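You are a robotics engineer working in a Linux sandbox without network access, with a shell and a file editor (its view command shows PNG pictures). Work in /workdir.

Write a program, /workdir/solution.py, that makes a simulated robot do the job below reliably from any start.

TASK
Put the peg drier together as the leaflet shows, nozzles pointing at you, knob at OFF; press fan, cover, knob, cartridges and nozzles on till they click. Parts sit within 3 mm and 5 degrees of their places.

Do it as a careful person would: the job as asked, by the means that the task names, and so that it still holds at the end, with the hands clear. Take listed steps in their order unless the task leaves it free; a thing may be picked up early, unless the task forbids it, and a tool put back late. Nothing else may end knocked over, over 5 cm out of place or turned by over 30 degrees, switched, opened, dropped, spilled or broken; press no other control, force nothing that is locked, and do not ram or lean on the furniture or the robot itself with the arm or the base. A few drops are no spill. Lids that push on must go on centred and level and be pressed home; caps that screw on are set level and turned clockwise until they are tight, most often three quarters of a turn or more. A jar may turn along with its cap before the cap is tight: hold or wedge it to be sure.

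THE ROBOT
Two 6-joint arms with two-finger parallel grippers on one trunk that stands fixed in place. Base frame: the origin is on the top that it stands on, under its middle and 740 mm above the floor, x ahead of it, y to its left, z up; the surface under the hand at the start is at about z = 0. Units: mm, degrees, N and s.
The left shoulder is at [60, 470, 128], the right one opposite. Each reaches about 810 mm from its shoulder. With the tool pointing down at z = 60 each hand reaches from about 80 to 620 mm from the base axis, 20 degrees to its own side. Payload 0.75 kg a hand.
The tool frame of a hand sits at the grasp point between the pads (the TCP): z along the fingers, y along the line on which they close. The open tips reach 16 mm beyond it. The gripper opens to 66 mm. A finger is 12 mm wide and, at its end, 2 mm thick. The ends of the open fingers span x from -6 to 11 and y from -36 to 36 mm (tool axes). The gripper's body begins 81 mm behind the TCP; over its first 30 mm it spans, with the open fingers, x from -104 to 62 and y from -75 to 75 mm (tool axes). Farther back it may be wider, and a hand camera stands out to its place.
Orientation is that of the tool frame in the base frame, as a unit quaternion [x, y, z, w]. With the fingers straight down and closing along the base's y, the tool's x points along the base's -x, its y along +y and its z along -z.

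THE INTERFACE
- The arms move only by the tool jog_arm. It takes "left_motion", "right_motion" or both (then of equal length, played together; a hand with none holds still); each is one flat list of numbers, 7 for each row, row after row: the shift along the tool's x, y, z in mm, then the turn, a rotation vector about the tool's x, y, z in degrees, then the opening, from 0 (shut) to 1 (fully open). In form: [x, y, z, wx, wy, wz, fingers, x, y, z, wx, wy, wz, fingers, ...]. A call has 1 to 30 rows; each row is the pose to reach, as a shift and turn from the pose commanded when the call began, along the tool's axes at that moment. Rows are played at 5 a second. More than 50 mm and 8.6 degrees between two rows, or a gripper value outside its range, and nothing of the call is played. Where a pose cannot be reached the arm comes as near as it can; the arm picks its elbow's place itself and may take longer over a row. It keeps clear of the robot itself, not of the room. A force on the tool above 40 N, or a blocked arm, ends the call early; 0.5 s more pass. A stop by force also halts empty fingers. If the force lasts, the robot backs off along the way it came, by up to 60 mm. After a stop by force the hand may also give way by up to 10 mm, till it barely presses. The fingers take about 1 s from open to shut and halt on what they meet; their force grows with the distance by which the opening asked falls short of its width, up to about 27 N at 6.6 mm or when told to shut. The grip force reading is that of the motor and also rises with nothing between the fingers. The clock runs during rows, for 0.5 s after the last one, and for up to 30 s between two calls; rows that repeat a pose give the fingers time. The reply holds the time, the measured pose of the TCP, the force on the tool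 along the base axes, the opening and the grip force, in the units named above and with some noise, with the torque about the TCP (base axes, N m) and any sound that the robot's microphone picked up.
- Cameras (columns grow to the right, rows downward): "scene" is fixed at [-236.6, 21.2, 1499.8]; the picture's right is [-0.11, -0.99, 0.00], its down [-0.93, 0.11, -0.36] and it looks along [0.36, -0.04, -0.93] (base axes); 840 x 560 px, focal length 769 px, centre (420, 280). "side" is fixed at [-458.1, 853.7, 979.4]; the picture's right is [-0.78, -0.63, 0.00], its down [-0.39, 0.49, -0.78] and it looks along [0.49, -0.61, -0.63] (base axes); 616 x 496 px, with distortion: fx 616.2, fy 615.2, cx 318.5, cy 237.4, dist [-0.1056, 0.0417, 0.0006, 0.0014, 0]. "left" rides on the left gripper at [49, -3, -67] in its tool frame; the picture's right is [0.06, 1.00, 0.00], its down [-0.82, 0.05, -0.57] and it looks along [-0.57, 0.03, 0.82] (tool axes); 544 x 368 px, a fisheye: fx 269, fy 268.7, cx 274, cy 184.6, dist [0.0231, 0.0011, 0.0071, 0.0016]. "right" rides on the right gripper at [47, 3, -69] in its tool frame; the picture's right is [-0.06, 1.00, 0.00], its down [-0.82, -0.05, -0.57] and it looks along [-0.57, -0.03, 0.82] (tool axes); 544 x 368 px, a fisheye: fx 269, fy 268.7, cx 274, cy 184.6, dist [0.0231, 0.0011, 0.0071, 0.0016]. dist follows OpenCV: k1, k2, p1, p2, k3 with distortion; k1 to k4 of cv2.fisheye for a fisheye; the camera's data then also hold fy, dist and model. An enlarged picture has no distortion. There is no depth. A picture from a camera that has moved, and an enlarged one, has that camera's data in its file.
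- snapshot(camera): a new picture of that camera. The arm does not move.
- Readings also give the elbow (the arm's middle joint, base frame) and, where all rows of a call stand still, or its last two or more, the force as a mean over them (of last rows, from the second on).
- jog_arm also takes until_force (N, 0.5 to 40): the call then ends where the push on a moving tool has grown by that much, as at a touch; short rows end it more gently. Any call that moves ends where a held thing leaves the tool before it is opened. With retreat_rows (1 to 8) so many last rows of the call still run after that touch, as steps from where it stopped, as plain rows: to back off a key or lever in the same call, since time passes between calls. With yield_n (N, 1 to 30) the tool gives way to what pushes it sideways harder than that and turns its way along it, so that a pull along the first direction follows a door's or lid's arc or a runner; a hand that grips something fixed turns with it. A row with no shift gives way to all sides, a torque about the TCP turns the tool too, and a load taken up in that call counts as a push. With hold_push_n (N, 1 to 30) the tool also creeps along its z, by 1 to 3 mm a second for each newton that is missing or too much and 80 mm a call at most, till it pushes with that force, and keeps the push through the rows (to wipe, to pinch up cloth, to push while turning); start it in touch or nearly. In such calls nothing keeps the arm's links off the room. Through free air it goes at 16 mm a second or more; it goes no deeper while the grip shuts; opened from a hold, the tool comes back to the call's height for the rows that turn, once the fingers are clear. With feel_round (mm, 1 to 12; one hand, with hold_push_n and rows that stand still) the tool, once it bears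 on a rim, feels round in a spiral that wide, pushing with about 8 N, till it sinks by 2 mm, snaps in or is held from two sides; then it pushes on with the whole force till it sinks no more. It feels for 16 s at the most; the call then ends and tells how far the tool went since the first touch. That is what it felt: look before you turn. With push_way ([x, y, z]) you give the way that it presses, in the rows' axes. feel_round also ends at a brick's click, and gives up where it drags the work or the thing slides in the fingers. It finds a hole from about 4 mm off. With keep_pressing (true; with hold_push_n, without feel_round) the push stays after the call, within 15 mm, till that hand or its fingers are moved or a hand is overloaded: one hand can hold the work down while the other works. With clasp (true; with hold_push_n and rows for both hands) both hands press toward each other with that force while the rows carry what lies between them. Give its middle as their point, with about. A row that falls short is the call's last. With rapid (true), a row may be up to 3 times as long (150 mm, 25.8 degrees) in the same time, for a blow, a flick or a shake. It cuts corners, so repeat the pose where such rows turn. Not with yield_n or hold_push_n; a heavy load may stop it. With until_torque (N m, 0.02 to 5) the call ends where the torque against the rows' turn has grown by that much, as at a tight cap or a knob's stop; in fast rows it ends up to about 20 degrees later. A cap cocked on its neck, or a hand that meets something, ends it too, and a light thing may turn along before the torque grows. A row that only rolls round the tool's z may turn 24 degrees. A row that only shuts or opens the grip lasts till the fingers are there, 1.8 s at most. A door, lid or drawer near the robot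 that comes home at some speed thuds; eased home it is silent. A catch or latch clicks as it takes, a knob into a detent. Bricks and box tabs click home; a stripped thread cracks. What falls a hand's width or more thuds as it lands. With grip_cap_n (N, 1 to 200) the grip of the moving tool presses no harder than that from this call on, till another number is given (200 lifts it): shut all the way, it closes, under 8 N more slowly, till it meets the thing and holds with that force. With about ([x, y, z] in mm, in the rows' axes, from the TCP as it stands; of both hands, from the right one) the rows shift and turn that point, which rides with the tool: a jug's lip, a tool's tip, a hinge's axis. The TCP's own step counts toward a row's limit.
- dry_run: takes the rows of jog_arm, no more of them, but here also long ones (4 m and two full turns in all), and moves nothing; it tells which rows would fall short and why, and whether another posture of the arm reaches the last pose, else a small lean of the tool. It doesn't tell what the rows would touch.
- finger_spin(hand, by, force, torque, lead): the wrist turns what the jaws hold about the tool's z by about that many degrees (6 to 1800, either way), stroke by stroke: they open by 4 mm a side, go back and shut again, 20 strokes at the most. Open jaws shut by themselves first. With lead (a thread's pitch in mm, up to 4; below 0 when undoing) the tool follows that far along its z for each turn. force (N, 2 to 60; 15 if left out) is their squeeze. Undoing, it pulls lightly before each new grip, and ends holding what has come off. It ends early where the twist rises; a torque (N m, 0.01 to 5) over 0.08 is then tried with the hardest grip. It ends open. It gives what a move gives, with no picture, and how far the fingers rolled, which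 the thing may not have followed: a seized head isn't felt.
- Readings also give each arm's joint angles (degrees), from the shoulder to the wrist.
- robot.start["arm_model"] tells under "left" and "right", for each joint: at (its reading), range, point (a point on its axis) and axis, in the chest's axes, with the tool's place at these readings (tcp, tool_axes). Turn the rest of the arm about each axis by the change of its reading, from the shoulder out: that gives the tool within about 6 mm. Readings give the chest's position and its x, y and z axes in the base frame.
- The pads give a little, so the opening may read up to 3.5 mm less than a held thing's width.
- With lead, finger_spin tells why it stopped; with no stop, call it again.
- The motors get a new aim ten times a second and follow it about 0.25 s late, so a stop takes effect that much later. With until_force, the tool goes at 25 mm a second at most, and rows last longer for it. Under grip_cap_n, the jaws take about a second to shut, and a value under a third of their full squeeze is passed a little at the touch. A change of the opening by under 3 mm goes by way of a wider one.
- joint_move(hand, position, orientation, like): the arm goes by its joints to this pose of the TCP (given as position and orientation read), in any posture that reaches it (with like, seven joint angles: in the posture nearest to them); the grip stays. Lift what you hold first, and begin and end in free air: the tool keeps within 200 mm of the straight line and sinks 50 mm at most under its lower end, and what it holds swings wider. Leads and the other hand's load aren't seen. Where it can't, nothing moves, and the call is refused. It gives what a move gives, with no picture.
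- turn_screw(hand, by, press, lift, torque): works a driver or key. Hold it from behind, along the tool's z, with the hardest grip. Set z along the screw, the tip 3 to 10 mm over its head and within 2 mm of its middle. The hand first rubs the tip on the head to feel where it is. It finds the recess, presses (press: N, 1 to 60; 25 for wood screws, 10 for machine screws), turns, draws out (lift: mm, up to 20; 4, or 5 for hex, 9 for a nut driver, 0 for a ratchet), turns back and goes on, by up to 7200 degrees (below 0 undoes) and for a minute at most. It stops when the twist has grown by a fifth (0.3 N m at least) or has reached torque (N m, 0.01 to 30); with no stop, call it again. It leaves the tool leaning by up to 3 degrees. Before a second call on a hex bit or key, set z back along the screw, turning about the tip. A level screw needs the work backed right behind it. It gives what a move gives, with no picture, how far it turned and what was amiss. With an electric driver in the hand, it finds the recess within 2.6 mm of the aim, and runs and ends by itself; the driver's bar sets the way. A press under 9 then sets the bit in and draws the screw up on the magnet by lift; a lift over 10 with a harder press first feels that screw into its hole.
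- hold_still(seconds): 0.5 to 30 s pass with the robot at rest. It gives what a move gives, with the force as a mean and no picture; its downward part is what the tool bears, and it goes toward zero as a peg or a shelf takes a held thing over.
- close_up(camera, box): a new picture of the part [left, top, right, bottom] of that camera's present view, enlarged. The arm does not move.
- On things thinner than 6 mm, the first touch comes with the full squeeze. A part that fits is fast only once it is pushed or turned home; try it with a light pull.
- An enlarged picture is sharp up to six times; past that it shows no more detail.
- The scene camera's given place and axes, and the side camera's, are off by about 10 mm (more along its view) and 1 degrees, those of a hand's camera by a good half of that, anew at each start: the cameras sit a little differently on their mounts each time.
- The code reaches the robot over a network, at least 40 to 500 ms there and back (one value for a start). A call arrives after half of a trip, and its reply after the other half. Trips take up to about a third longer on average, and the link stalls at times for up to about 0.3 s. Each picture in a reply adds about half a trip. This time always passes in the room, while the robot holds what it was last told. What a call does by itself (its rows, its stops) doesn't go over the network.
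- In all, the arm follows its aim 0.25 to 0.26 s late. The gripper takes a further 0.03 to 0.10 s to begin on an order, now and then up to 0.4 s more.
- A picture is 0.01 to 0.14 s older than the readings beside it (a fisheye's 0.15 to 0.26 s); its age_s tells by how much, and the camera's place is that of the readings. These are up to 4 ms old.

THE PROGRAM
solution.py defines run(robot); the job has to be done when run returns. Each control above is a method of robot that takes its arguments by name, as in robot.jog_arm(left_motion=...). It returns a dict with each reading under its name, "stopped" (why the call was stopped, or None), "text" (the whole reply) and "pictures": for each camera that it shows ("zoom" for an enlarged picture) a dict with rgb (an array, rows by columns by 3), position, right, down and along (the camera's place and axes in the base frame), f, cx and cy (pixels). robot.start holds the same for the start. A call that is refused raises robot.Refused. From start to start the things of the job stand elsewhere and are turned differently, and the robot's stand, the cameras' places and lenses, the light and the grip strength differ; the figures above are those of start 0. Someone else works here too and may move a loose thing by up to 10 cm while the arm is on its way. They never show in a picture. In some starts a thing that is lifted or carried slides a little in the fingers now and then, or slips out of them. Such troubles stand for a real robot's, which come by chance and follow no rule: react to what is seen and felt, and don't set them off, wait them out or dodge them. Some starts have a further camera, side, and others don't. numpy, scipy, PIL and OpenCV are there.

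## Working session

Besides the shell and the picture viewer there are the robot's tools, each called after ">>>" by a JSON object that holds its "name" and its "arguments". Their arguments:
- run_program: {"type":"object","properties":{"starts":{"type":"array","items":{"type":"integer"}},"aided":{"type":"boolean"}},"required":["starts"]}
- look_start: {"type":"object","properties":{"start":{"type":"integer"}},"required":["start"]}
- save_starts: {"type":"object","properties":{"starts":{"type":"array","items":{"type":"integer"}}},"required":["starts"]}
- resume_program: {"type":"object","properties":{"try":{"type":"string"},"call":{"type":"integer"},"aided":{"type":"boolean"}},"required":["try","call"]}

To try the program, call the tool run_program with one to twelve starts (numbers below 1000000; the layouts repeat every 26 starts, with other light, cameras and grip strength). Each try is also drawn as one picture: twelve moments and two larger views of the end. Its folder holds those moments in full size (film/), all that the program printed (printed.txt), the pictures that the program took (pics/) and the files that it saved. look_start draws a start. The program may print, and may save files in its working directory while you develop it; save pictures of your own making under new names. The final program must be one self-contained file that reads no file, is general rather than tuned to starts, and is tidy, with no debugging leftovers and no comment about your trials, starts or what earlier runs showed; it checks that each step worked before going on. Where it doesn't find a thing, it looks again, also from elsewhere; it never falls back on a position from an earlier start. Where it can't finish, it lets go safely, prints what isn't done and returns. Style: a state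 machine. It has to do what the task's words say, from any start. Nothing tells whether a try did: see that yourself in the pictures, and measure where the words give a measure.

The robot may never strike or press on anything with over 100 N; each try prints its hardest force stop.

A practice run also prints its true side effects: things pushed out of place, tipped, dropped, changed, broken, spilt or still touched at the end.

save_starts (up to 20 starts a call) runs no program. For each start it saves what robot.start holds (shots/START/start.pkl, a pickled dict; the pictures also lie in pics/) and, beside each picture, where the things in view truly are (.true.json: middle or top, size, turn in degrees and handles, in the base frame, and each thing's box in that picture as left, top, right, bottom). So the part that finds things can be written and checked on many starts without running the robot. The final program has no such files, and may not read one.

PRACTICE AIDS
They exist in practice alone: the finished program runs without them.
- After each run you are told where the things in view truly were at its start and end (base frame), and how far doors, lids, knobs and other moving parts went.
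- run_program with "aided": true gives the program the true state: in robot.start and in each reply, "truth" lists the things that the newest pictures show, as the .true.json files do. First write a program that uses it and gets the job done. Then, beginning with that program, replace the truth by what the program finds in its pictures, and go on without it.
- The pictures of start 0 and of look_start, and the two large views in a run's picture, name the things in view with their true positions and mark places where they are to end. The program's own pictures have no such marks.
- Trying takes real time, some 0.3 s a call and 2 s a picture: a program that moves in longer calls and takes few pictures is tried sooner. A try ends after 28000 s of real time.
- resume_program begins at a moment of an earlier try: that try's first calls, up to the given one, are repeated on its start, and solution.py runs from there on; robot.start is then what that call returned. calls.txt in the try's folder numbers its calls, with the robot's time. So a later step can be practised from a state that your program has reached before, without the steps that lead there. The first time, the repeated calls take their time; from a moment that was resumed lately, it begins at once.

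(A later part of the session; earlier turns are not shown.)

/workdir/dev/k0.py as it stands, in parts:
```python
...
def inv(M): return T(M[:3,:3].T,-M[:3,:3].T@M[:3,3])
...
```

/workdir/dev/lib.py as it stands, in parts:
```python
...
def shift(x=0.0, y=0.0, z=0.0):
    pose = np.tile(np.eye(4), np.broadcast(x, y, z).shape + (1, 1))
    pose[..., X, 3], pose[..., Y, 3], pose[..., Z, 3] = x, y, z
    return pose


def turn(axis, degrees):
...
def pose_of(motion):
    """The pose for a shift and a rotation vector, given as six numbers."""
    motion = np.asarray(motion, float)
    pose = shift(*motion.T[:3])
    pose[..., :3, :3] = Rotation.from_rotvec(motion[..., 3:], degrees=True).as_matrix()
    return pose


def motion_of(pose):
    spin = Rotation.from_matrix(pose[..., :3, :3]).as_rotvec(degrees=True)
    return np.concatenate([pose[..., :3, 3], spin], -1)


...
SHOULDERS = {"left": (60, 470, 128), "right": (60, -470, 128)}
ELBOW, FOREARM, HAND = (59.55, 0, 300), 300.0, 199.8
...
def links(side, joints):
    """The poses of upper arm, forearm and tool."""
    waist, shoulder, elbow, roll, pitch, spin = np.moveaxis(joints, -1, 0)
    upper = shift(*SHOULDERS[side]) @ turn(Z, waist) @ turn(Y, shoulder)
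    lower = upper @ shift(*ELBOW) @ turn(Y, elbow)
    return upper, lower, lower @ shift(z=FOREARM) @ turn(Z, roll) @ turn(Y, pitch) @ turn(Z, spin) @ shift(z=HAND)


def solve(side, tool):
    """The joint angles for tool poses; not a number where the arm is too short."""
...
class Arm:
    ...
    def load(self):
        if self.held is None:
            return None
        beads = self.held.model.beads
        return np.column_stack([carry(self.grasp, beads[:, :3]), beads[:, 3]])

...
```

```bash
cd /workdir/runs; sed -E 's/ \| time_s: [0-9.]+//; s/time_s: [0-9.]+//; s/\| stops so far.*N//' 009_start21/printed.txt | head -175 | cut -c1-170
```

```text
left [ -85.16  -30.64  130.3    11.92   28.66 -126.71] 0.97 [ 0.    0.    0.01  0.    0.01 -0.  ]
left [ -71.9    38.15   34.17   -7.69  104.36 -114.08] 0.98 [ 0.02 -0.06 -0.01 -0.05  0.12  0.  ]
left [-51.42 -14.16 125.96 -61.18  35.9  -96.21] 0.97 [-0.13 -0.11  0.12 -0.03  0.06 -0.01]
left [-34.46  34.95  70.45 -59.95 104.14 -40.11] 0.95 [-1.19 -0.19 -0.13  0.04 -0.08 -0.08]
left [-87.48 -14.91 126.3   51.01  29.48 137.91] 0.95 [ 0.66  0.15  0.27  0.02 -0.08 -0.01]
left [-55.75   4.08  91.49 -16.75  61.17 142.39] 0.98 [ 0.18 -0.2  -0.84  0.17  0.06  0.03]
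left [-56.22  37.63  36.29 -16.24 102.1  150.14] 1.0 [-0.05  0.7   0.18  0.04  0.16 -0.34]
right [  54.24   31.74   46.55   14.13  101.22 -150.37] 1.0 [ 0.   -0.   -0.01 -0.    0.01  0.  ]
right [  53.87    1.59   94.87   17.11   61.75 -144.79] 1.0 [-0.02 -0.01 -0.05  0.05  0.08 -0.05]
right [ 95.65 -13.36 126.12 -62.47  45.61 -95.69] 0.92 [-0.19 -0.01 -0.02 -0.01 -0.01 -0.02]
right [ 26.95 -12.28 122.56  61.96  76.48  24.67] 0.94 [-0.12  0.06 -0.78 -0.39  0.21 -0.06]
right [ 97.23  -6.98 100.15 -27.03  82.15  25.65] 0.95 [-0.09 -0.13  0.59 -0.38 -0.06  0.02]
right [ 24.98  24.65  80.63  63.13 101.42  64.32] 0.95 [ 0.03  0.17 -0.02 -0.03  0.34 -0.05]
right [ 59.21  36.52  36.18  20.87 105.05 139.3 ] 0.97 [-0.27  0.21  0.07 -0.24  0.04  0.08]
rms [0.34 0.49 0.66 0.17 0.13 0.14] 
 [ 0.1   0.04  0.22 -3.54 -3.38 -0.05 -1.23 -2.17 -2.49 -0.14 -0.13 -0.08] 
 [-0.89  0.34  0.24 -1.51  2.29  1.5  -0.12  2.85 -7.47 -0.22 -0.2   0.  ] [225.56 -12.12  62.  ] -92.28919015413723 -1.3520968670284985
== fan left 1.1 (np.int64(3), np.int64(0)) 0.0 [296. 350.   0.] call 36
  seen [ 9.8 -7.7 -1.1] 0.91
  settle pick [0.2 0.5 0.1]
  width 12.5 [-1.   0.6 31.7]
  held [ 0.3 -0.7  1.2 -0.2 -0.6 -0.3] 1.0 [-1.2 -0.1 30.5]
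  base [-0.2 -0.  -0.4 -0.1  0.4  0. ] 0.96
  held [-0.  -0.   0.3  0.  -0.5  0.6] 0.99 [-1.2 -0.2 30.3]
  base [ 0.5  0.3 -0.5 -0.   0.3  0. ] 0.96
  settle entry [ 1.5  0.1 -3.3] [-0.6 -0.1 -2.9] [-0.1  0.5 -1.8] [ 0.4  0.7 -2.6] [-1.5  0.1 -1.9]
  call 54
   cmd 20 part [ 0.3 -0.8 19.9 -0.1 -0.2 -0.4] F [  8.5 -17.9   1.2] open 12.5
   cmd 15 part [ 0.2  0.7 17.1  0.3 -0.3  0. ] F [ 1.2 -3.6  4.1] open 12.5
   cmd 10 part [ 0.2  0.3 13.1  0.1 -0.3  0.2] F [-1.8  3.   4.4] open 12.5
   cmd 5 part [ 0.4 -0.7  8.1 -0.1 -0.3  0.2] F [ 0.1 -3.6  3. ] open 12.5
   cmd 0 part [ 0.5 -0.6  2.7  0.1 -0.4 -0.2] F [-3.2  4.5  4.6] open 12.5 | heard: snap
   cmd -5 part [ 0.3 -1.1  2.   0.3 -0.4 -0. ] F [-5.4  9.   8.3] open 12.5
   cmd -10 part [ 0.3 -1.   2.   0.4 -0.6 -0. ] F [-4.7  7.4 15.4] open 12.5
   cmd -15 part [ 0.4 -1.   2.   0.5 -0.6 -0. ] F [-3.4  4.3 23.8] open 12.5
   cmd -20 part [ 0.6 -0.9  2.   0.8 -1.   0. ] F [-6.2 11.8 24.6] open 12.5
   relaxed part [ 0.6 -0.9  1.8  0.9 -0.9  0.2] F [ 3.3 -6.2  5.9] open 12.5
  after [ 0.4  0.4  1.  -0.6  1.7 -0.4] 0.87 world z 40.2
  truth [([268.0, -7.0, 58.0], -93.0, 0)]
== filter left 2.9 (np.int64(3), np.int64(0)) 0.0 [263. 487.   0.] call 67
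  seen [11.4 -6.7 -1. ] 0.99
  settle pick [ 0.2 -0.5  0.4]
  width 49.8 [-0.4 -0.4 27.5]
  held [ 2.7  0.2 -0.   0.  -1.3 -2. ] 0.91 [-3.1 -0.2 27.5]
  base [ 0.1 -0.2  0.5 -0.1  0.4 -0.1] 0.97
  held [ 0.  -0.  -0.  -0.1 -0.1 -0.9] 0.9 [-3.2 -0.2 27.6]
  base [ 0.2  0.1 -0.3 -0.1  0.4  0. ] 0.96
  settle entry [ 1.   1.4 -3.5] [ 0.9 -2.1  1.2] [ 1.3  0.8 -3.2] [-0.6  0.6 -1.3] [-0.4 -0.3 -4.4]
  call 87
   cmd 15 part [-0.5  0.1 13.9 -0.2  0.1 -0.1] F [  7.4 -18.8   1.7] open 49.8
   cmd 10 part [-0.4  0.6 11.6 -0.  -0.  -0.1] F [  7.1 -15.7   2.1] open 49.8
   cmd 5 part [-0.9  1.6  6.   0.5 -0.  -0. ] F [ 1.9 -4.2  3.4] open 49.8
   cmd 0 part [ 0.4 -1.7  2.3  0.1 -0.3  0. ] F [ 1.1 -2.8  3.6] open 49.8
   cmd -5 part [ 0.4 -0.5 -1.9  0.1 -0.4 -0.1] F [ 0.6 -3.7  6.9] open 49.8
   cmd -10 part [ 0.3 -0.4 -2.1  0.1 -0.4 -0.1] F [ 1.  -4.3 15.1] open 49.8
   cmd -15 part [ 0.4 -0.3 -2.2  0.2 -0.7 -0.1] F [-0.1 -1.3 18.8] open 49.8
   cmd -20 part [ 0.5 -0.2 -2.2  0.4 -1.  -0.1] F [-2.7  3.6 23.5] open 49.8
   relaxed part [ 0.4 -0.3 -2.3  0.4 -1.  -0.2] F [-0.3 -0.7  4.8] open 49.8
  after [ 1.1  1.3 -3.5  0.3 -3.1  1.3] 0.84 world z 50.9
  truth [([269.0, -7.0, 68.0], -89.0, 1)]
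== cover left 2.2 (np.int64(4), np.int64(2)) 240.0 [434.   38.    0.8] call 99
  seen [ 6.5 -5.9 -1. ] 0.23
  settle pick [ 2.2  0.7 13.3] [ 5.2 -3.1 13.3] [ 5.1 -2.9 13.3]
  width 0.0 [-18.7  -6.4  35.4]
  held [-0.2 -2.7 -1.3 -4.5  6.1 -0.5] 0.06 [-17.6  -8.6  37. ]
  base [-0.   0.8 -0.8  0.   0.1 -0.2] 1.0
  held [ 1.6 -1.  -0.9  0.8 -1.7 -0.9] 0.05 [-18.5 -10.2  37.8]
  base [ 0.1 -0.7  0.1  0.1  0.2  0.2] 0.95
  settle entry [-1.8  0.3 -6.1] [-0.4 -0.4  0.7] [-1.2 -0.1 -2.9] [-1.7 -0.5 -0.7] [-0.6 -0.3  0.5]
  call 121
   cmd 17 part [-0.7 -0.1 17.4  0.4  0.2  0.3] F [-0.7 -0.6  2.3] open 0.0
   cmd 12 part [-1.4 -2.5 12.9 -0.4  0.3 -0.3] F [-2.6  8.7 -0.5] open 0.0
   cmd 7 part [-0.7 -0.4 10.1  0.1  0.2 -0.3] F [ 1.1 -2.6  4.7] open 0.0
   cmd 2 part [-0.5 -0.1  4.4  0.1  0.2 -0.2] F [ 1.2 -3.7  4.4] open 0.0
   cmd -3 part [-0.1 -0.4 -0.1  0.1  0.  -0.1] F [ 0.6 -3.4  4.3] open 0.0
   cmd -8 part [ 0.1 -0.5 -5.8  0.1  0.  -0.1] F [-3.8  8.3  3.2] open 0.0
   cmd -13 part [-1.3  0.3 -5.7  0.4  0.4 -0.1] F [ 1.5 -4.2 10.6] open 0.0
   cmd -18 part [-3.3  0.8 -7.5  0.5  1.  -0.1] F [ 2.1 -4.6 10.5] open 0.0
   relaxed part [-3.4  0.8 -7.6  0.5  1.  -0.1] F [-3.4  6.5  1.4] open 0.0
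  after [ 1.2 -1.2  3.1  0.4  0.4 -0. ] 0.12 world z 63.7
  truth []
no plan cartridge
no plan cartridge
no plan knob
== tray left 6.2 (np.int64(3), np.int64(18)) 0 [435. 287.   0.] call 133
  seen [ 8.4 -9.9 -1.7] 1.0
  settle pick [1.4 0.8 1.5] [ 0.  -0.1  0.3]
  width 56.7 [-0.3  1.  19.8]
  held [-1.1 -0.1  0.3  0.1  0.5  0. ] 0.94 [-0.4 -0.1 19.4]
  base [ 1.1 -0.9 -1.6 -0.2  0.1  0. ] 0.94
  held [-0.   0.   0.2 -0.1 -0.2  0. ] 0.89 [-0.4 -0.2 19.2]
  base [-0.2 -0.4  0.4 -0.1  0.   0.1] 0.85
  settle entry [ 0.2 -0.1  2. ]
  call 148
   cmd 5 part [ 0.   0.1  9.4  0.1 -0.4  0.1] F [-1.5  2.7 16. ] open 56.7
   cmd 0 part [ 2.6  1.3  9.5  0.5 -1.1  0. ] F [-0.4 -0.9 27.2] open 56.7
   cmd -5 part [ 3.4  2.   9.4  0.8 -1.4  0. ] F [-2.7  5.5 28.2] open 56.7
the left arm was stopped: stopped in row 9 (left hand): the force on the tool passed its limit at 43 N (the readings are from after the stop); the commanded pose is now t
   relaxed part [ 4.6  2.4  9.2  1.  -2.   0.2] F [ 1.5 -2.3  5.8] open 57.0 
  after [ 4.5  2.   6.  -0.1  9.   0.3] 0.94 world z 65.4
  truth [([226.0, 107.0, 75.0], -91.0, 10)]
no plan tray
== tube right 0.2 (np.int64(4), np.int64(19)) 225.0 [ 250.  -319.     0.8] call 156
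  seen [-5.1 -5.9 -2.2] 0.82
  settle pick [-0.5  0.3  0.2]
  width 28.3 [ 25.7  -0.2 126.6]
  held [ 0.2 -1.7  0.5 -0.2 -0.1  1.3] 0.96 [ 23.9  -0.5 126.5]
  base [-0.9  1.7  0.6  0.   0.3 -0.4] 1.0
  held [-0.1 -0.1  0.  -0.1  0.   1.2] 0.98 [ 23.8  -0.6 126.5]
  base [-1.6  0.1 -2.7  0.   0.2  0.3] 1.0
  settle entry [-0.8  0.6 -0.7] [-0.1 -0.2 -1.2]
  call 172
   cmd 25 part [ 0.3  0.5 24.7  0.   0.1 -0.1] F [ 0.  -0.5  5.2] open 28.3 
   cmd 20 part [ 0.1  0.5 20.1  0.2  0.  -0.2] F [0.4 1.6 4.1] open 28.3 
   cmd 15 part [ 0.   0.4 14.6  0.2  0.  -0.2] F [0.3 0.8 3.9] open 28.3 
   cmd 10 part [ 0.1  0.5 10.2  0.2  0.  -0.2] F [-0.4 -0.4  4.7] open 28.3 
   cmd 5 part [ 0.1  0.7  5.2  0.2  0.  -0.2] F [-0.7  0.6  4.6] open 28.3 
   cmd 0 part [ 0.8 -1.2  3.8 -0.1 -0.2 -0.1] F [ 1.   3.3 13.8] open 28.3 
   cmd -5 part [ 2.3 -4.9  4.3 -1.2 -0.7 -0.2] F [ 0.4  1.2 17.9] open 28.3 
   cmd -10 part [ 3.1 -7.4  3.9 -1.9 -0.9 -0.2] F [-2.4 -2.9 19.1] open 28.3 
   cmd -15 part [  3.4 -10.2   3.8  -2.7  -1.   -0.2] F [-0.4 -0.9 28.7] open 28.3 
   cmd -20 part [  3.5 -12.7   3.5  -3.4  -1.   -0.1] F [-4.7 -6.5 30.6] open 28.2 
   relaxed part [  3.5 -12.8   3.9  -3.6  -1.1  -0.1] F [ 0.4  2.  12.2] open 28.2 
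  after [-0.8  1.6  4.6 -0.1 -0.2  1.4] 0.96 world z 41.9
  truth [([271.0, -127.0, 124.0], 132.0, 0)]
== tube right 0.2 (np.int64(4), np.int64(21)) 210.0 [ 590.  -406.     0.8] call 186
  seen [-2.2 -9.6  0.3] 0.33
  settle pick [-1.   1.7 -0.9] [-0.9  0.7 -2.1] [ 0.8 -0.7  0.1]
  width 28.7 [ 25.6   2.4 128.4]
  held [ 2.2 -2.6 -4.8 -1.8 -2.2 -0.2] 0.56 [ 23.2   2.1 133.8]
  base [ 0.7 -0.7  2.7  0.1 -0.1 -0. ] 0.89
  held [-3.  -1.6  1.9 -0.8 -0.1  0.9] 0.76 [ 23.9  -1.1 131.9]
  base [ 0.  -0.2  0.2  0.   0.   0.1] 1.0
  settle entry [0.7 1.5 2.4] [-0.6 -0.3 -0.1] [-0.4 -0.2 -0. ]
  call 203
   cmd 25 part [ 3.5 -2.9 29.6 -0.7 -0.6  0.1] F [ 1.3  5.8 14.3] open 28.7 
   cmd 20 part [ 5.6 -4.7 29.5 -1.3 -1.4  0.2] F [ 1.2  5.7 22.4] open 28.7 
   cmd 15 part [ 7.6 -7.3 29.1 -1.9 -1.9  0.1] F [ 1.7  4.8 27.2] open 28.7 
   cmd 10 part [ 10.8 -11.1  28.8  -2.5  -2.8  -0.1] F [ 1.3  6.7 31.2] open 28.7 
   cmd 5 part [ 13.1 -14.4  28.4  -3.2  -3.4  -0.2] F [ 3.3  6.9 36.3] open 28.7 
   cmd 0 part [ 15.  -17.3  28.1  -3.9  -3.9  -0.2] F [ 2.8  5.1 37.9] open 28.3 
the right arm was stopped: stopped in row 15 (right hand): the force on the tool passed its limit at 40 N (the readings are from after the stop); the commanded pose is no
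   relaxed part [ 20.2 -21.   27.8  -4.3  -5.2  -0.3] F [ 2.4  5.5 10.9] open 28.2 
  after [ 2.7  1.3 -5.5 -0.9  0.6  0.5] 0.26 world z 34.6
  truth []
== nozzle right 0.8 (np.int64(4), np.int64(6)) 0 [ 477.6 -151.6    0.4] call 214
  seen [ -1.6 -13.4   0.8] 0.9
  settle pick [-2.4 -0.1 -3.4] [-1.5  0.9 -3.2] [-0.1 -0.4 -2.5]
  width 32.2 [ 5.4  1.3 33.9]
  held [ 1.9  2.6 -2.9  0.8  1.9 -5.2] 0.94 [ 3.5 -0.5 37.3]
  base [ 1.2 -0.7 -0.  -0.   0.   0. ] 1.0
  tube [ 0.   0.1  1.2 -0.1 -0.   0. ] 0.99
  held [-0.2  0.  -0.1 -0.   1.  -2.4] 0.97 [ 3.4 -0.3 37.3]
  base [ 0.1  0.1  0.  -0.   0.   0. ] 1.0
  tube [-0.   0.3  1.8  0.   0.   0. ] 0.96
  settle entry [-0.3 -0.8 -1.5] [0.8 0.2 0.7] [-0.3  1.2 -1. ] [ 0.4 -0.7  2.3] [-0.6  0.6 -0.8]
  call 234
   cmd 16 part [-0.2 -1.1 16.3 -0.2 -0.   0.1] F [ 4.1 10.7  4.2] open 32.2 
   cmd 11 part [ 0.1  1.4 12.6  0.4  0.1 -0.5] F [ 5.3 11.3  6.1] open 32.2 
   cmd 6 part [-0.3  0.4  8.9  0.4  0.4 -0.1] F [ 3.3 10.3  7.1] open 32.2 
   cmd 1 part [-1.4  0.9  5.2  0.5  0.6  0. ] F [ 1.4  1.7 11.1] open 32.2 
   cmd -4 part [-2.5  1.5  1.6  0.7  0.9  0.1] F [ 1.5  3.4 12.3] open 32.2 | heard: snap 
   cmd -9 part [-2.7  1.1  1.1  1.   1.3  0.3] F [ 0.6  4.  18.5] open 32.2 
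   cmd -14 part [-2.6  2.   0.9  1.4  1.9  0.2] F [-0.6  0.3 22.1] open 32.2 
   cmd -19 part [-3.7  3.5  0.7  1.9  2.4  0.1] F [-1.2 -0.6 28.4] open 32.2 
   relaxed part [-3.6  3.7  1.1  2.1  2.4  0.1] F [-1.8 -2.1  5.3] open 32.2 
  after [ 0.2 -0.6  5.8  1.2  0.1  4.4] 0.9 world z 190.9
  truth [([261.0, -128.0, 230.0], -85.0, 0)]
== nozzle right 0.6 (np.int64(5), np.int64(16)) 0 [ 309.4 -317.     0.4] call 246
  seen [-5.9 -8.6  0.1] 0.87
  settle pick [-0.5  0.8 -0.7]
  width 32.2 [-0.7 -0.2 33.9]
  held [-0.1 -0.6 -1.1 -0.9 -1.5 -1.2] 0.86 [-1.3 -0.  35. ]
  base [-1.2  0.3  0.1 -0.  -0.  -0. ] 0.89
  tube [-1.  -0.3  0.1  0.6 -2.   0. ] 0.36
```

```bash
cd /workdir/runs; head -32 009_start14/printed.txt | cut -c1-170; sed -n '/^#5[0-3]/,+1p' 009_start14/texts.txt | cut -c1-400
```

```text
left [ -46.47   49.64   32.02  -50.1   106.48 -156.7 ] 0.48 [-0.   -0.   -0.01  0.   -0.   -0.  ]
left [ -81.58   29.01   48.42    4.42   89.62 -151.17] 0.96 [-0.09 -0.04 -0.02  0.29 -0.01  0.07]
left [ -92.75  -25.85  128.06   25.69   29.53 -140.41] 0.9 [ 0.08 -0.07 -0.11 -0.14 -0.02 -0.06]
left [ -57.98  -14.36  124.96  -60.37   32.11 -100.15] 0.95 [-0.09 -0.21 -0.62 -0.12 -0.07 -0.01]
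left [-93.45 -11.11 121.82  55.64  33.57 130.29] 0.96 [-0.07  0.04 -0.06  0.04 -0.14  0.02]
left [-59.73  38.92  33.62 -16.81 102.02 147.18] 0.9 [-0.44 -0.19 -0.18  0.18  0.11  0.04]
left [-49.56   3.42 100.64 -36.07  55.5  156.18] 0.89 [-0.15 -0.15  0.21  0.08 -0.    0.03]
right [  48.49   35.94   46.45   27.15  103.99 -153.8 ] 0.94 [-0. -0. -0.  0. -0.  0.]
right [  51.01   -4.68   91.73   16.18   70.85 -144.04] 0.99 [ 0.01 -0.01 -0.02  0.13  0.07 -0.15]
right [  89.03   -8.44  108.8   -32.75   55.34 -126.29] 0.99 [-0.22  0.02  0.   -0.02 -0.03 -0.02]
right [ 77.09  12.73  60.99 -12.54 107.53 -48.92] 0.99 [-0.11 -0.1   0.33  0.05 -0.05 -0.02]
right [ 26.18 -18.49 127.81  62.34  77.02  24.64] 0.95 [-0.33 -0.03 -0.34  0.04 -0.    0.02]
right [ 41.07  37.65  54.37  47.61 102.01 141.96] 0.94 [-0.1   0.42  0.17 -0.    0.07 -0.02]
right [ 80.07  21.62  48.64  -3.25  98.65 149.19] 0.97 [-0.07  0.13  0.25 -0.14 -0.19 -0.03]
rms [0.27 0.64 1.7  0.18 0.5  0.14] 
 [  0.16  -0.03  -0.27  -1.    -0.64  -2.63  -5.32   5.54 -14.35  -0.22   1.17   0.29] 
 [-0.68  0.13 -0.23  1.39  0.18  0.79 -0.48  3.1  -3.15 -0.29 -0.35 -0.13] [199.66 -26.32  62.  ] -98.73871833901357 0.03753158063819014
== fan left 2.6 (np.int64(4), np.int64(9)) 30.0 [108. 350.   0.] call 36
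  seen [ 5.3 -2.6  1.7] 0.88
  settle pick [ 1.9 -3.4  6.9] [ 1.9 -3.2  6.8] [ 1.8 -3.   6.7]
  width 12.6 [-3.3  0.3 38.7]
  held [ 1.5  1.6  1.8 -2.8 -4.7 -0.7] 0.96 [-3.  -1.9 36.9]
  base [ 1.1  0.7  1.4  0.  -0.1  0.1] 0.98
  held [ 0.1 -0.   0.4  0.2 -0.1 -0.5] 0.95 [-2.9 -1.9 36.5]
  base [-0.1 -0.2  0.2 -0.1 -0.2 -0. ] 0.98
  settle entry [ 1.5 -6.1 10.5] [ 1.9 -5.4 10.2] [ 2.9 -5.7 13.3] [ 2.5 -5.6 15.8] [ 2.3 -4.8 14.4]
  call 56
   cmd 20 part [ 7.9 -1.2 39.4 -0.3 -1.8 -0.1] F [ 1.3 -2.6  3.7] open 12.6 | time_s: 134.5
   cmd 15 part [ 6.8 -1.2 32.3 -0.3 -1.7 -0.1] F [-0.3 -1.2  4. ] open 12.6 | time_s: 137.7
   cmd 10 part [ 7.4 -1.  28.  -0.3 -1.8 -0.1] F [ 0.1 -1.5  4.8] open 12.6 | time_s: 140.7
   cmd 5 part [ 8.  -0.9 24.2 -0.2 -2.  -0. ] F [ 1.5 -2.7  6.4] open 12.6 | time_s: 143.8
   cmd 0 part [10.1 -0.4 23.3 -0.3 -2.4 -0.1] F [ 2.5 -6.4  9.4] open 12.6 | time_s: 147.0
#50 close_up {'camera': 'left', 'box': [226, 79, 325, 174]}
5.17 times; it has an f, cx and cy of its own
#51 close_up {'camera': 'left', 'box': [113, 23, 435, 346]}
1.30 times; it has an f, cx and cy of its own
#52 jog_arm {'left_motion': (3, [0.149, 0.294, 1.593, 0.139, 0.384, -0.563, 0.0])}
time_s: 126.0
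#53 jog_arm {'left_motion': (3, [-1.084, -1.343, -2.859, 0.605, -0.224, 0.035, 0.0])}
time_s: 127.4
```

```bash
cd /workdir; ls runs/009_start21/fits/*.jpg | xargs -n1 basename | tr '\n' ' '; cat > dev/sh.py <<'E'
import sys,glob,cv2,numpy as np
run=sys.argv[1]; ims=[]; S=int(sys.argv[2])
for k in sys.argv[3:]:
    for f in sorted(glob.glob(f'/workdir/runs/{run}/fits/{int(k):03d}_*.jpg' if k.isdigit() else f'/workdir/runs/{run}/fits/*{k}*.jpg')):
        i=cv2.imread(f); ims.append(cv2.resize(i,(S*i.shape[1]//i.shape[0],S),interpolation=cv2.INTER_AREA))
w=max(i.shape[1] for i in ims); ims=[np.pad(i,((0,0),(0,w-i.shape[1]),(0,0))) for i in ims]; c=min(len(ims),max(1,1640//w)); ims+=[ims[0]*0]*(-len(ims)%c)
cv2.imwrite('/workdir/v/a.png',np.vstack([np.hstack(ims[j:j+c]) for j in range(0,len(ims),c)])); print(len(ims))
E
python dev/sh.py 009_start21 400 27 36 37 38 42 43 45 46 51 55 57 58; grep -v -E "^#|^time_s: [0-9.]+$|times; it has" runs/009_start14/texts.txt | cut -c1-300 | head; grep -v -E "^#|^time_s: [0-9.]+( \| stops so far[^|]*)?$|times; it has" runs/009_start21/texts.txt | cut -c1-500 | head -8
```

```text
001_cal.jpg 002_cal.jpg 003_cal.jpg 004_cal.jpg 005_cal.jpg 006_cal.jpg 007_cal.jpg 008_cal.jpg 009_cal.jpg 010_cal.jpg 011_cal.jpg 012_cal.jpg 013_cal.jpg 014_cal.jpg 015_pre.jpg 016_held.jpg 017_base.jpg 018_held.jpg 019_base.jpg 020_after.jpg 021_pre.jpg 022_held.jpg 023_base.jpg 024_held.jpg 025_base.jpg 026_after.jpg 027_pre.jpg 028_held.jpg 029_base.jpg 030_held.jpg 031_base.jpg 032_after.jpg 033_pre.jpg 034_held.jpg 035_base.jpg 036_held.jpg 037_base.jpg 038_after.jpg 039_pre.jpg 040_held.jpg 041_base.jpg 042_held.jpg 043_base.jpg 044_after.jpg 045_pre.jpg 046_held.jpg 047_base.jpg 048_held.jpg 049_base.jpg 050_after.jpg 051_pre.jpg 052_held.jpg 053_base.jpg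 054_tube.jpg 055_held.jpg 056_base.jpg 057_tube.jpg 058_after.jpg 059_pre.jpg 060_held.jpg 061_base.jpg 062_tube.jpg 063_held.jpg 064_base.jpg 065_tube.jpg 066_after.jpg 12
time_s: 108.7 | left hand out of reach, approached as far as the arm can: row 3 (row 3: the arm would meet the robot's body; short by 7.0 mm and 0.0 degrees)
time_s: 109.7 | left hand out of reach, approached as far as the arm can: row 1 (row 1: the arm would meet the robot's body; short by 3.0 mm and 0.0 degrees)
time_s: 117.8 | heard: snap
time_s: 253.9 | stops so far: 1, the hardest at 43 N | stopped in row 9 (left hand): the force on the tool passed its limit at 43 N (the readings are from after the stop); the commanded pose is now the measured one
time_s: 344.3 | stops so far: 2, the hardest at 43 N | stopped in row 15 (right hand): the force on the tool passed its limit at 40 N (the readings are from after the stop); the commanded pose is now the measured one
time_s: 379.3 | heard: snap | stops so far: 2, the hardest at 43 N
time_s: 427.4 | heard: thud | stops so far: 2, the hardest at 43 N
```

View /workdir/v/a.png

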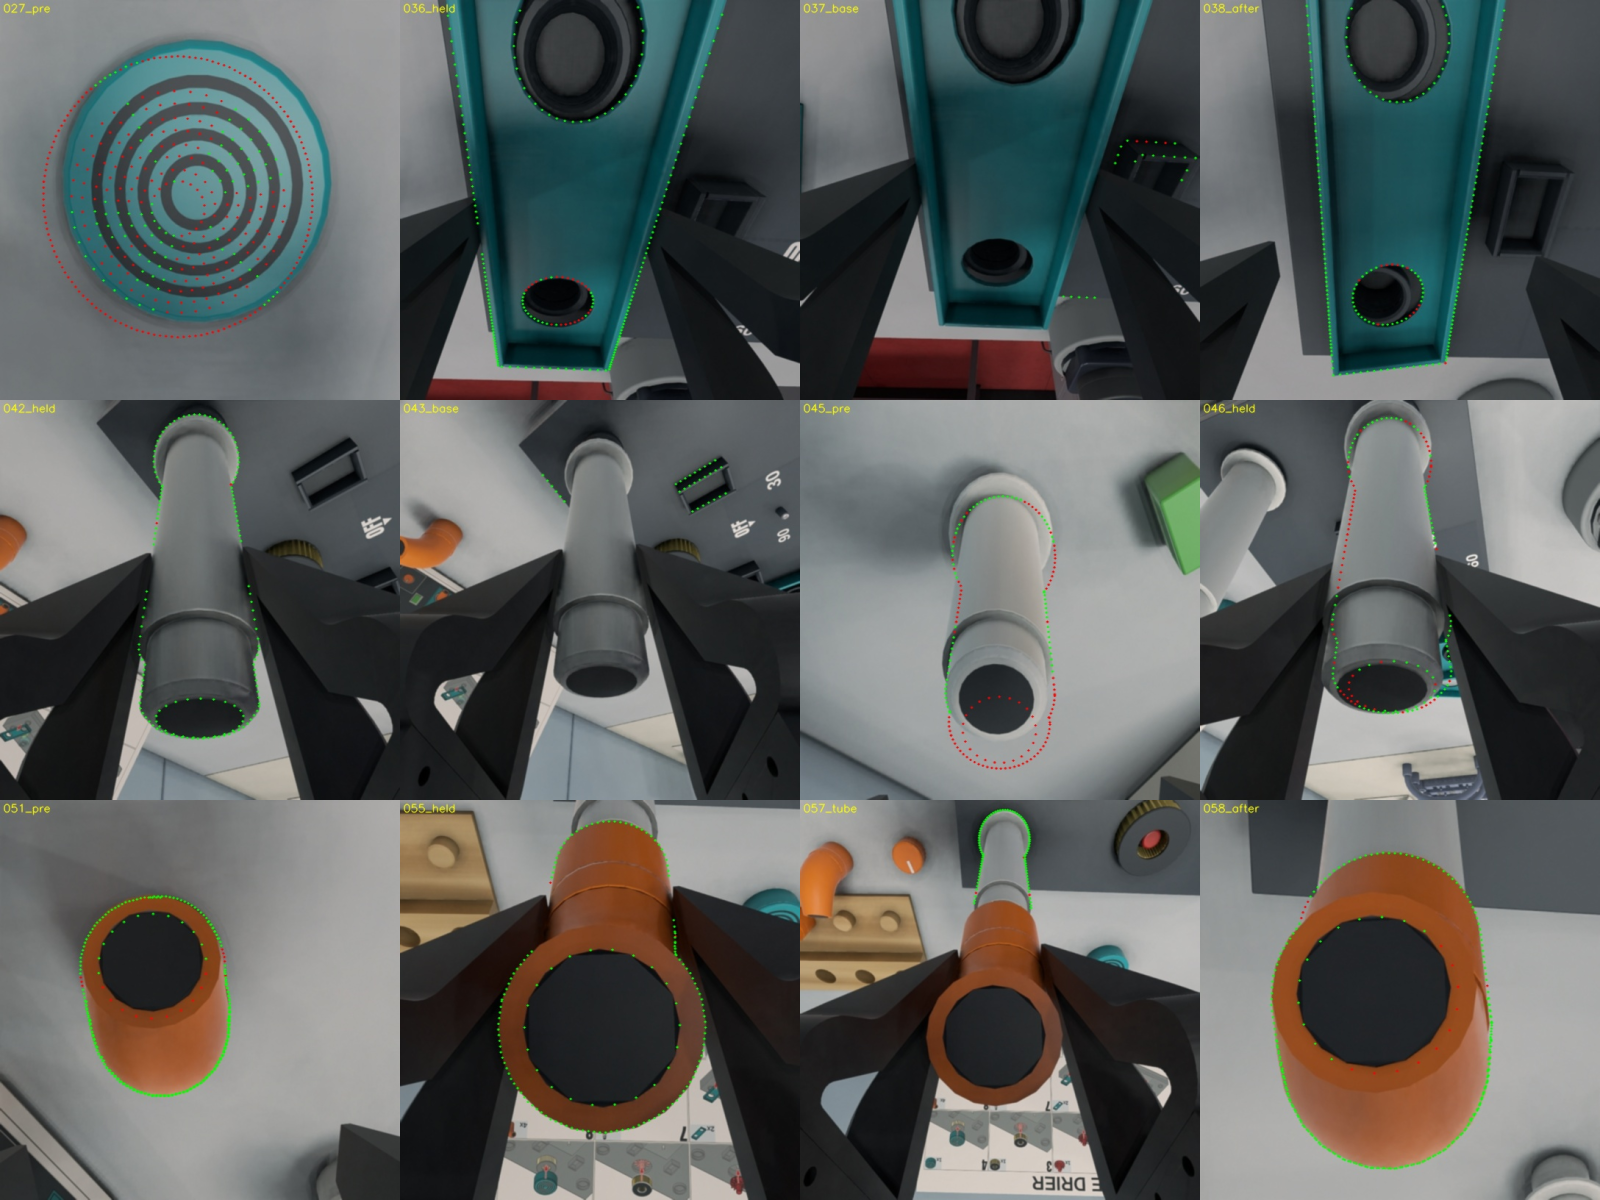

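```bash
cd /workdir/dev; cat > t5.py <<'E'
from dbg import *
import k0
cal=pickle.load(open('cal.pkl','rb'))
def lk(side,q,L):
    w,s,e,r,p,n=q.T
    u=shift(*SHOULDERS[side])@turn(Z,w)@shift(L[0],L[1],0)@turn(X,L[8])@turn(Y,s); l=u@shift(ELBOW[0],0,ELBOW[2]+L[2])@turn(X,L[9])@turn(Z,L[10])@turn(Y,e)
    return l@shift(L[3],L[4],FOREARM+L[5])@turn(X,L[11])@turn(Z,r)@shift(L[6],0,0)@turn(X,L[12])@turn(Y,p)@shift(L[7],0,0)@turn(X,L[13])@turn(Z,n)@shift(z=HAND)
for st in cal:
  for h in SHOULDERS:
    allr=[r for r in cal[st] if r['h']==h]; CAM=np.mean([inv(k['read'])@k['camread'] for k in allr],0); CAM[:3,:3]=Rotation.from_matrix(CAM[:3,:3]).as_matrix()
    Q=solve(h,np.array([r['camread'] for r in allr])@inv(CAM)); W=np.sign(np.diff(Q,axis=0,prepend=Q[:1]))*(np.abs(np.diff(Q,axis=0,prepend=Q[:1]))>.7)
    ok=np.array([r['inl']>.55 for r in allr]); Q,W=Q[ok],W[ok]; M=np.array([r['M'] for r in allr])[ok]; B=allr[0]['B']
    def tau(q):
        a=np.radians(q); e=np.sin(a[:,1]+a[:,2]); P=links(h,q)[2]; u,l,_=links(h,q); ax=[u[:,:3,1],l[:,:3,1],l[:,:3,2],(l@turn(Z,q[:,3]))[:,:3,1]]; g=np.array([0,0,-1.]); t=[(a_*np.cross(P[:,:3,2],g)).sum(1) for a_ in ax]
        s=np.sin(a[:,1]+.15); return np.stack([0*e,s+.55*e+.15*t[0],e+.3*t[1],t[2],t[3],0*e],1)
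    TA=tau(Q); out=[]
    for name,on in dict(plain='',mount='m',links='ml',back='mb',grav='mg',scale='ms',all='mlbgs').items():
        pr=np.r_[[2]*6,5,5,7,.6,.6,.6,20,20,(5 if 'm' in on else 1),[.5 if 'm' in on else 1e-3]*2,3,np.r_[[1.5]*8,[.4]*6]*('l' in on)+1e-4,[.3*('b' in on)+1e-5]*6,[1.*('g' in on)+1e-5]*6,[.01*('s' in on)+1e-7]*6]
        def res(x): 
            return motion_of(inv(B@pose_of(x[12:18]))@lk(h,Q+x[:6]+x[32:38]*W+x[38:44]*TA+x[44:50]*(Q-Q.mean(0)),x[18:32])@CAM@pose_of(x[6:12])@M)
        x=least_squares(lambda x:np.r_[(res(x)/[.4,.4,.4,.12,.12,.12]).ravel(),x/pr],np.zeros(50),loss='soft_l1',x_scale=pr).x; e=res(x)
        out.append(f'{name} {np.sqrt((e[:,:2]**2).mean()):.2f}/{e[:,2].std():.2f}/{np.sqrt((e[:,3:]**2).mean()):.2f}')
        if name=='mount': xm=x
        if name=='back': xb=x
    print(st,h,len(Q),' '.join(out)); print('      mount',xm[12:18],'back',xb[32:38],'grav',x[39:43])
E
python t5.py
```

```text
2 left 22 plain 0.43/0.32/0.17 mount 0.40/0.28/0.15 links 0.35/0.24/0.15 back 0.42/0.27/0.15 grav 0.40/0.23/0.15 scale 0.39/0.24/0.15 all 0.34/0.23/0.15
      mount [-2.54  2.78 -1.48  0.31  0.26 -0.42] back [-0.01 -0.    0.    0.01  0.01  0.05] grav [0.18 0.07 0.08 0.21]
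2 right 22 plain 0.46/0.46/0.22 mount 0.47/0.47/0.21 links 0.43/0.42/0.21 back 0.43/0.45/0.22 grav 0.47/0.46/0.21 scale 0.44/0.47/0.21 all 0.41/0.42/0.20
      mount [ 3.16  0.33 -0.36 -0.05  0.22 -0.44] back [-0.02  0.01  0.01 -0.    0.01  0.05] grav [0.12 0.25 0.04 0.03]
8 left 22 plain 0.47/0.43/0.26 mount 0.40/0.34/0.23 links 0.34/0.30/0.23 back 0.40/0.35/0.22 grav 0.39/0.32/0.23 scale 0.38/0.31/0.22 all 0.31/0.30/0.22
      mount [-2.14  3.11  0.02  0.43  0.16 -0.33] back [-0.    0.   -0.    0.02  0.01  0.05] grav [ 0.43  0.15 -0.04  0.26]
8 right 16 plain 0.37/0.50/0.16 mount 0.28/0.24/0.11 links 0.25/0.19/0.10 back 0.28/0.25/0.10 grav 0.28/0.21/0.10 scale 0.26/0.21/0.10 all 0.23/0.23/0.09
      mount [-3.64 -1.59 -2.94  0.42 -0.49  0.51] back [-0.   -0.01 -0.   -0.    0.   -0.  ] grav [ 0.38 -0.05 -0.28 -0.17]
12 left 21 plain 0.58/1.60/0.55 mount 0.59/1.60/0.52 links 0.57/1.53/0.52 back 0.54/1.65/0.52 grav 0.59/1.58/0.52 scale 0.57/1.57/0.52 all 0.53/1.54/0.52
      mount [ 1.27  6.31  0.74  0.48  0.1  -0.14] back [-0.02 -0.01 -0.01 -0.01 -0.    0.02] grav [-0.   -0.07  0.1   0.17]
12 right 22 plain 0.40/0.39/0.25 mount 0.33/0.36/0.22 links 0.28/0.33/0.22 back 0.32/0.31/0.22 grav 0.33/0.37/0.22 scale 0.29/0.38/0.22 all 0.23/0.32/0.21
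      mount [-0.71 -0.03 -1.05  0.39 -0.12  0.42] back [-0.02 -0.03 -0.01 -0.01  0.01  0.02] grav [ 0.16  0.19 -0.01 -0.12]
15 left 22 plain 0.41/0.36/0.21 mount 0.41/0.35/0.21 links 0.35/0.33/0.21 back 0.40/0.35/0.21 grav 0.40/0.35/0.20 scale 0.40/0.34/0.20 all 0.33/0.30/0.20
      mount [ 2.49  8.68  1.66  0.25 -0.17 -0.55] back [-0.   -0.    0.   -0.    0.01  0.02] grav [ 0.12  0.63  0.34 -0.06]
15 right 21 plain 0.52/0.47/0.17 mount 0.40/0.40/0.15 links 0.32/0.36/0.15 back 0.39/0.40/0.15 grav 0.40/0.37/0.15 scale 0.39/0.40/0.15 all 0.31/0.32/0.15
      mount [-3.63 -2.87 -2.39  0.18 -0.44  0.14] back [-0.01 -0.01 -0.02 -0.   -0.01 -0.  ] grav [ 0.41 -0.23 -0.1  -0.03]
```

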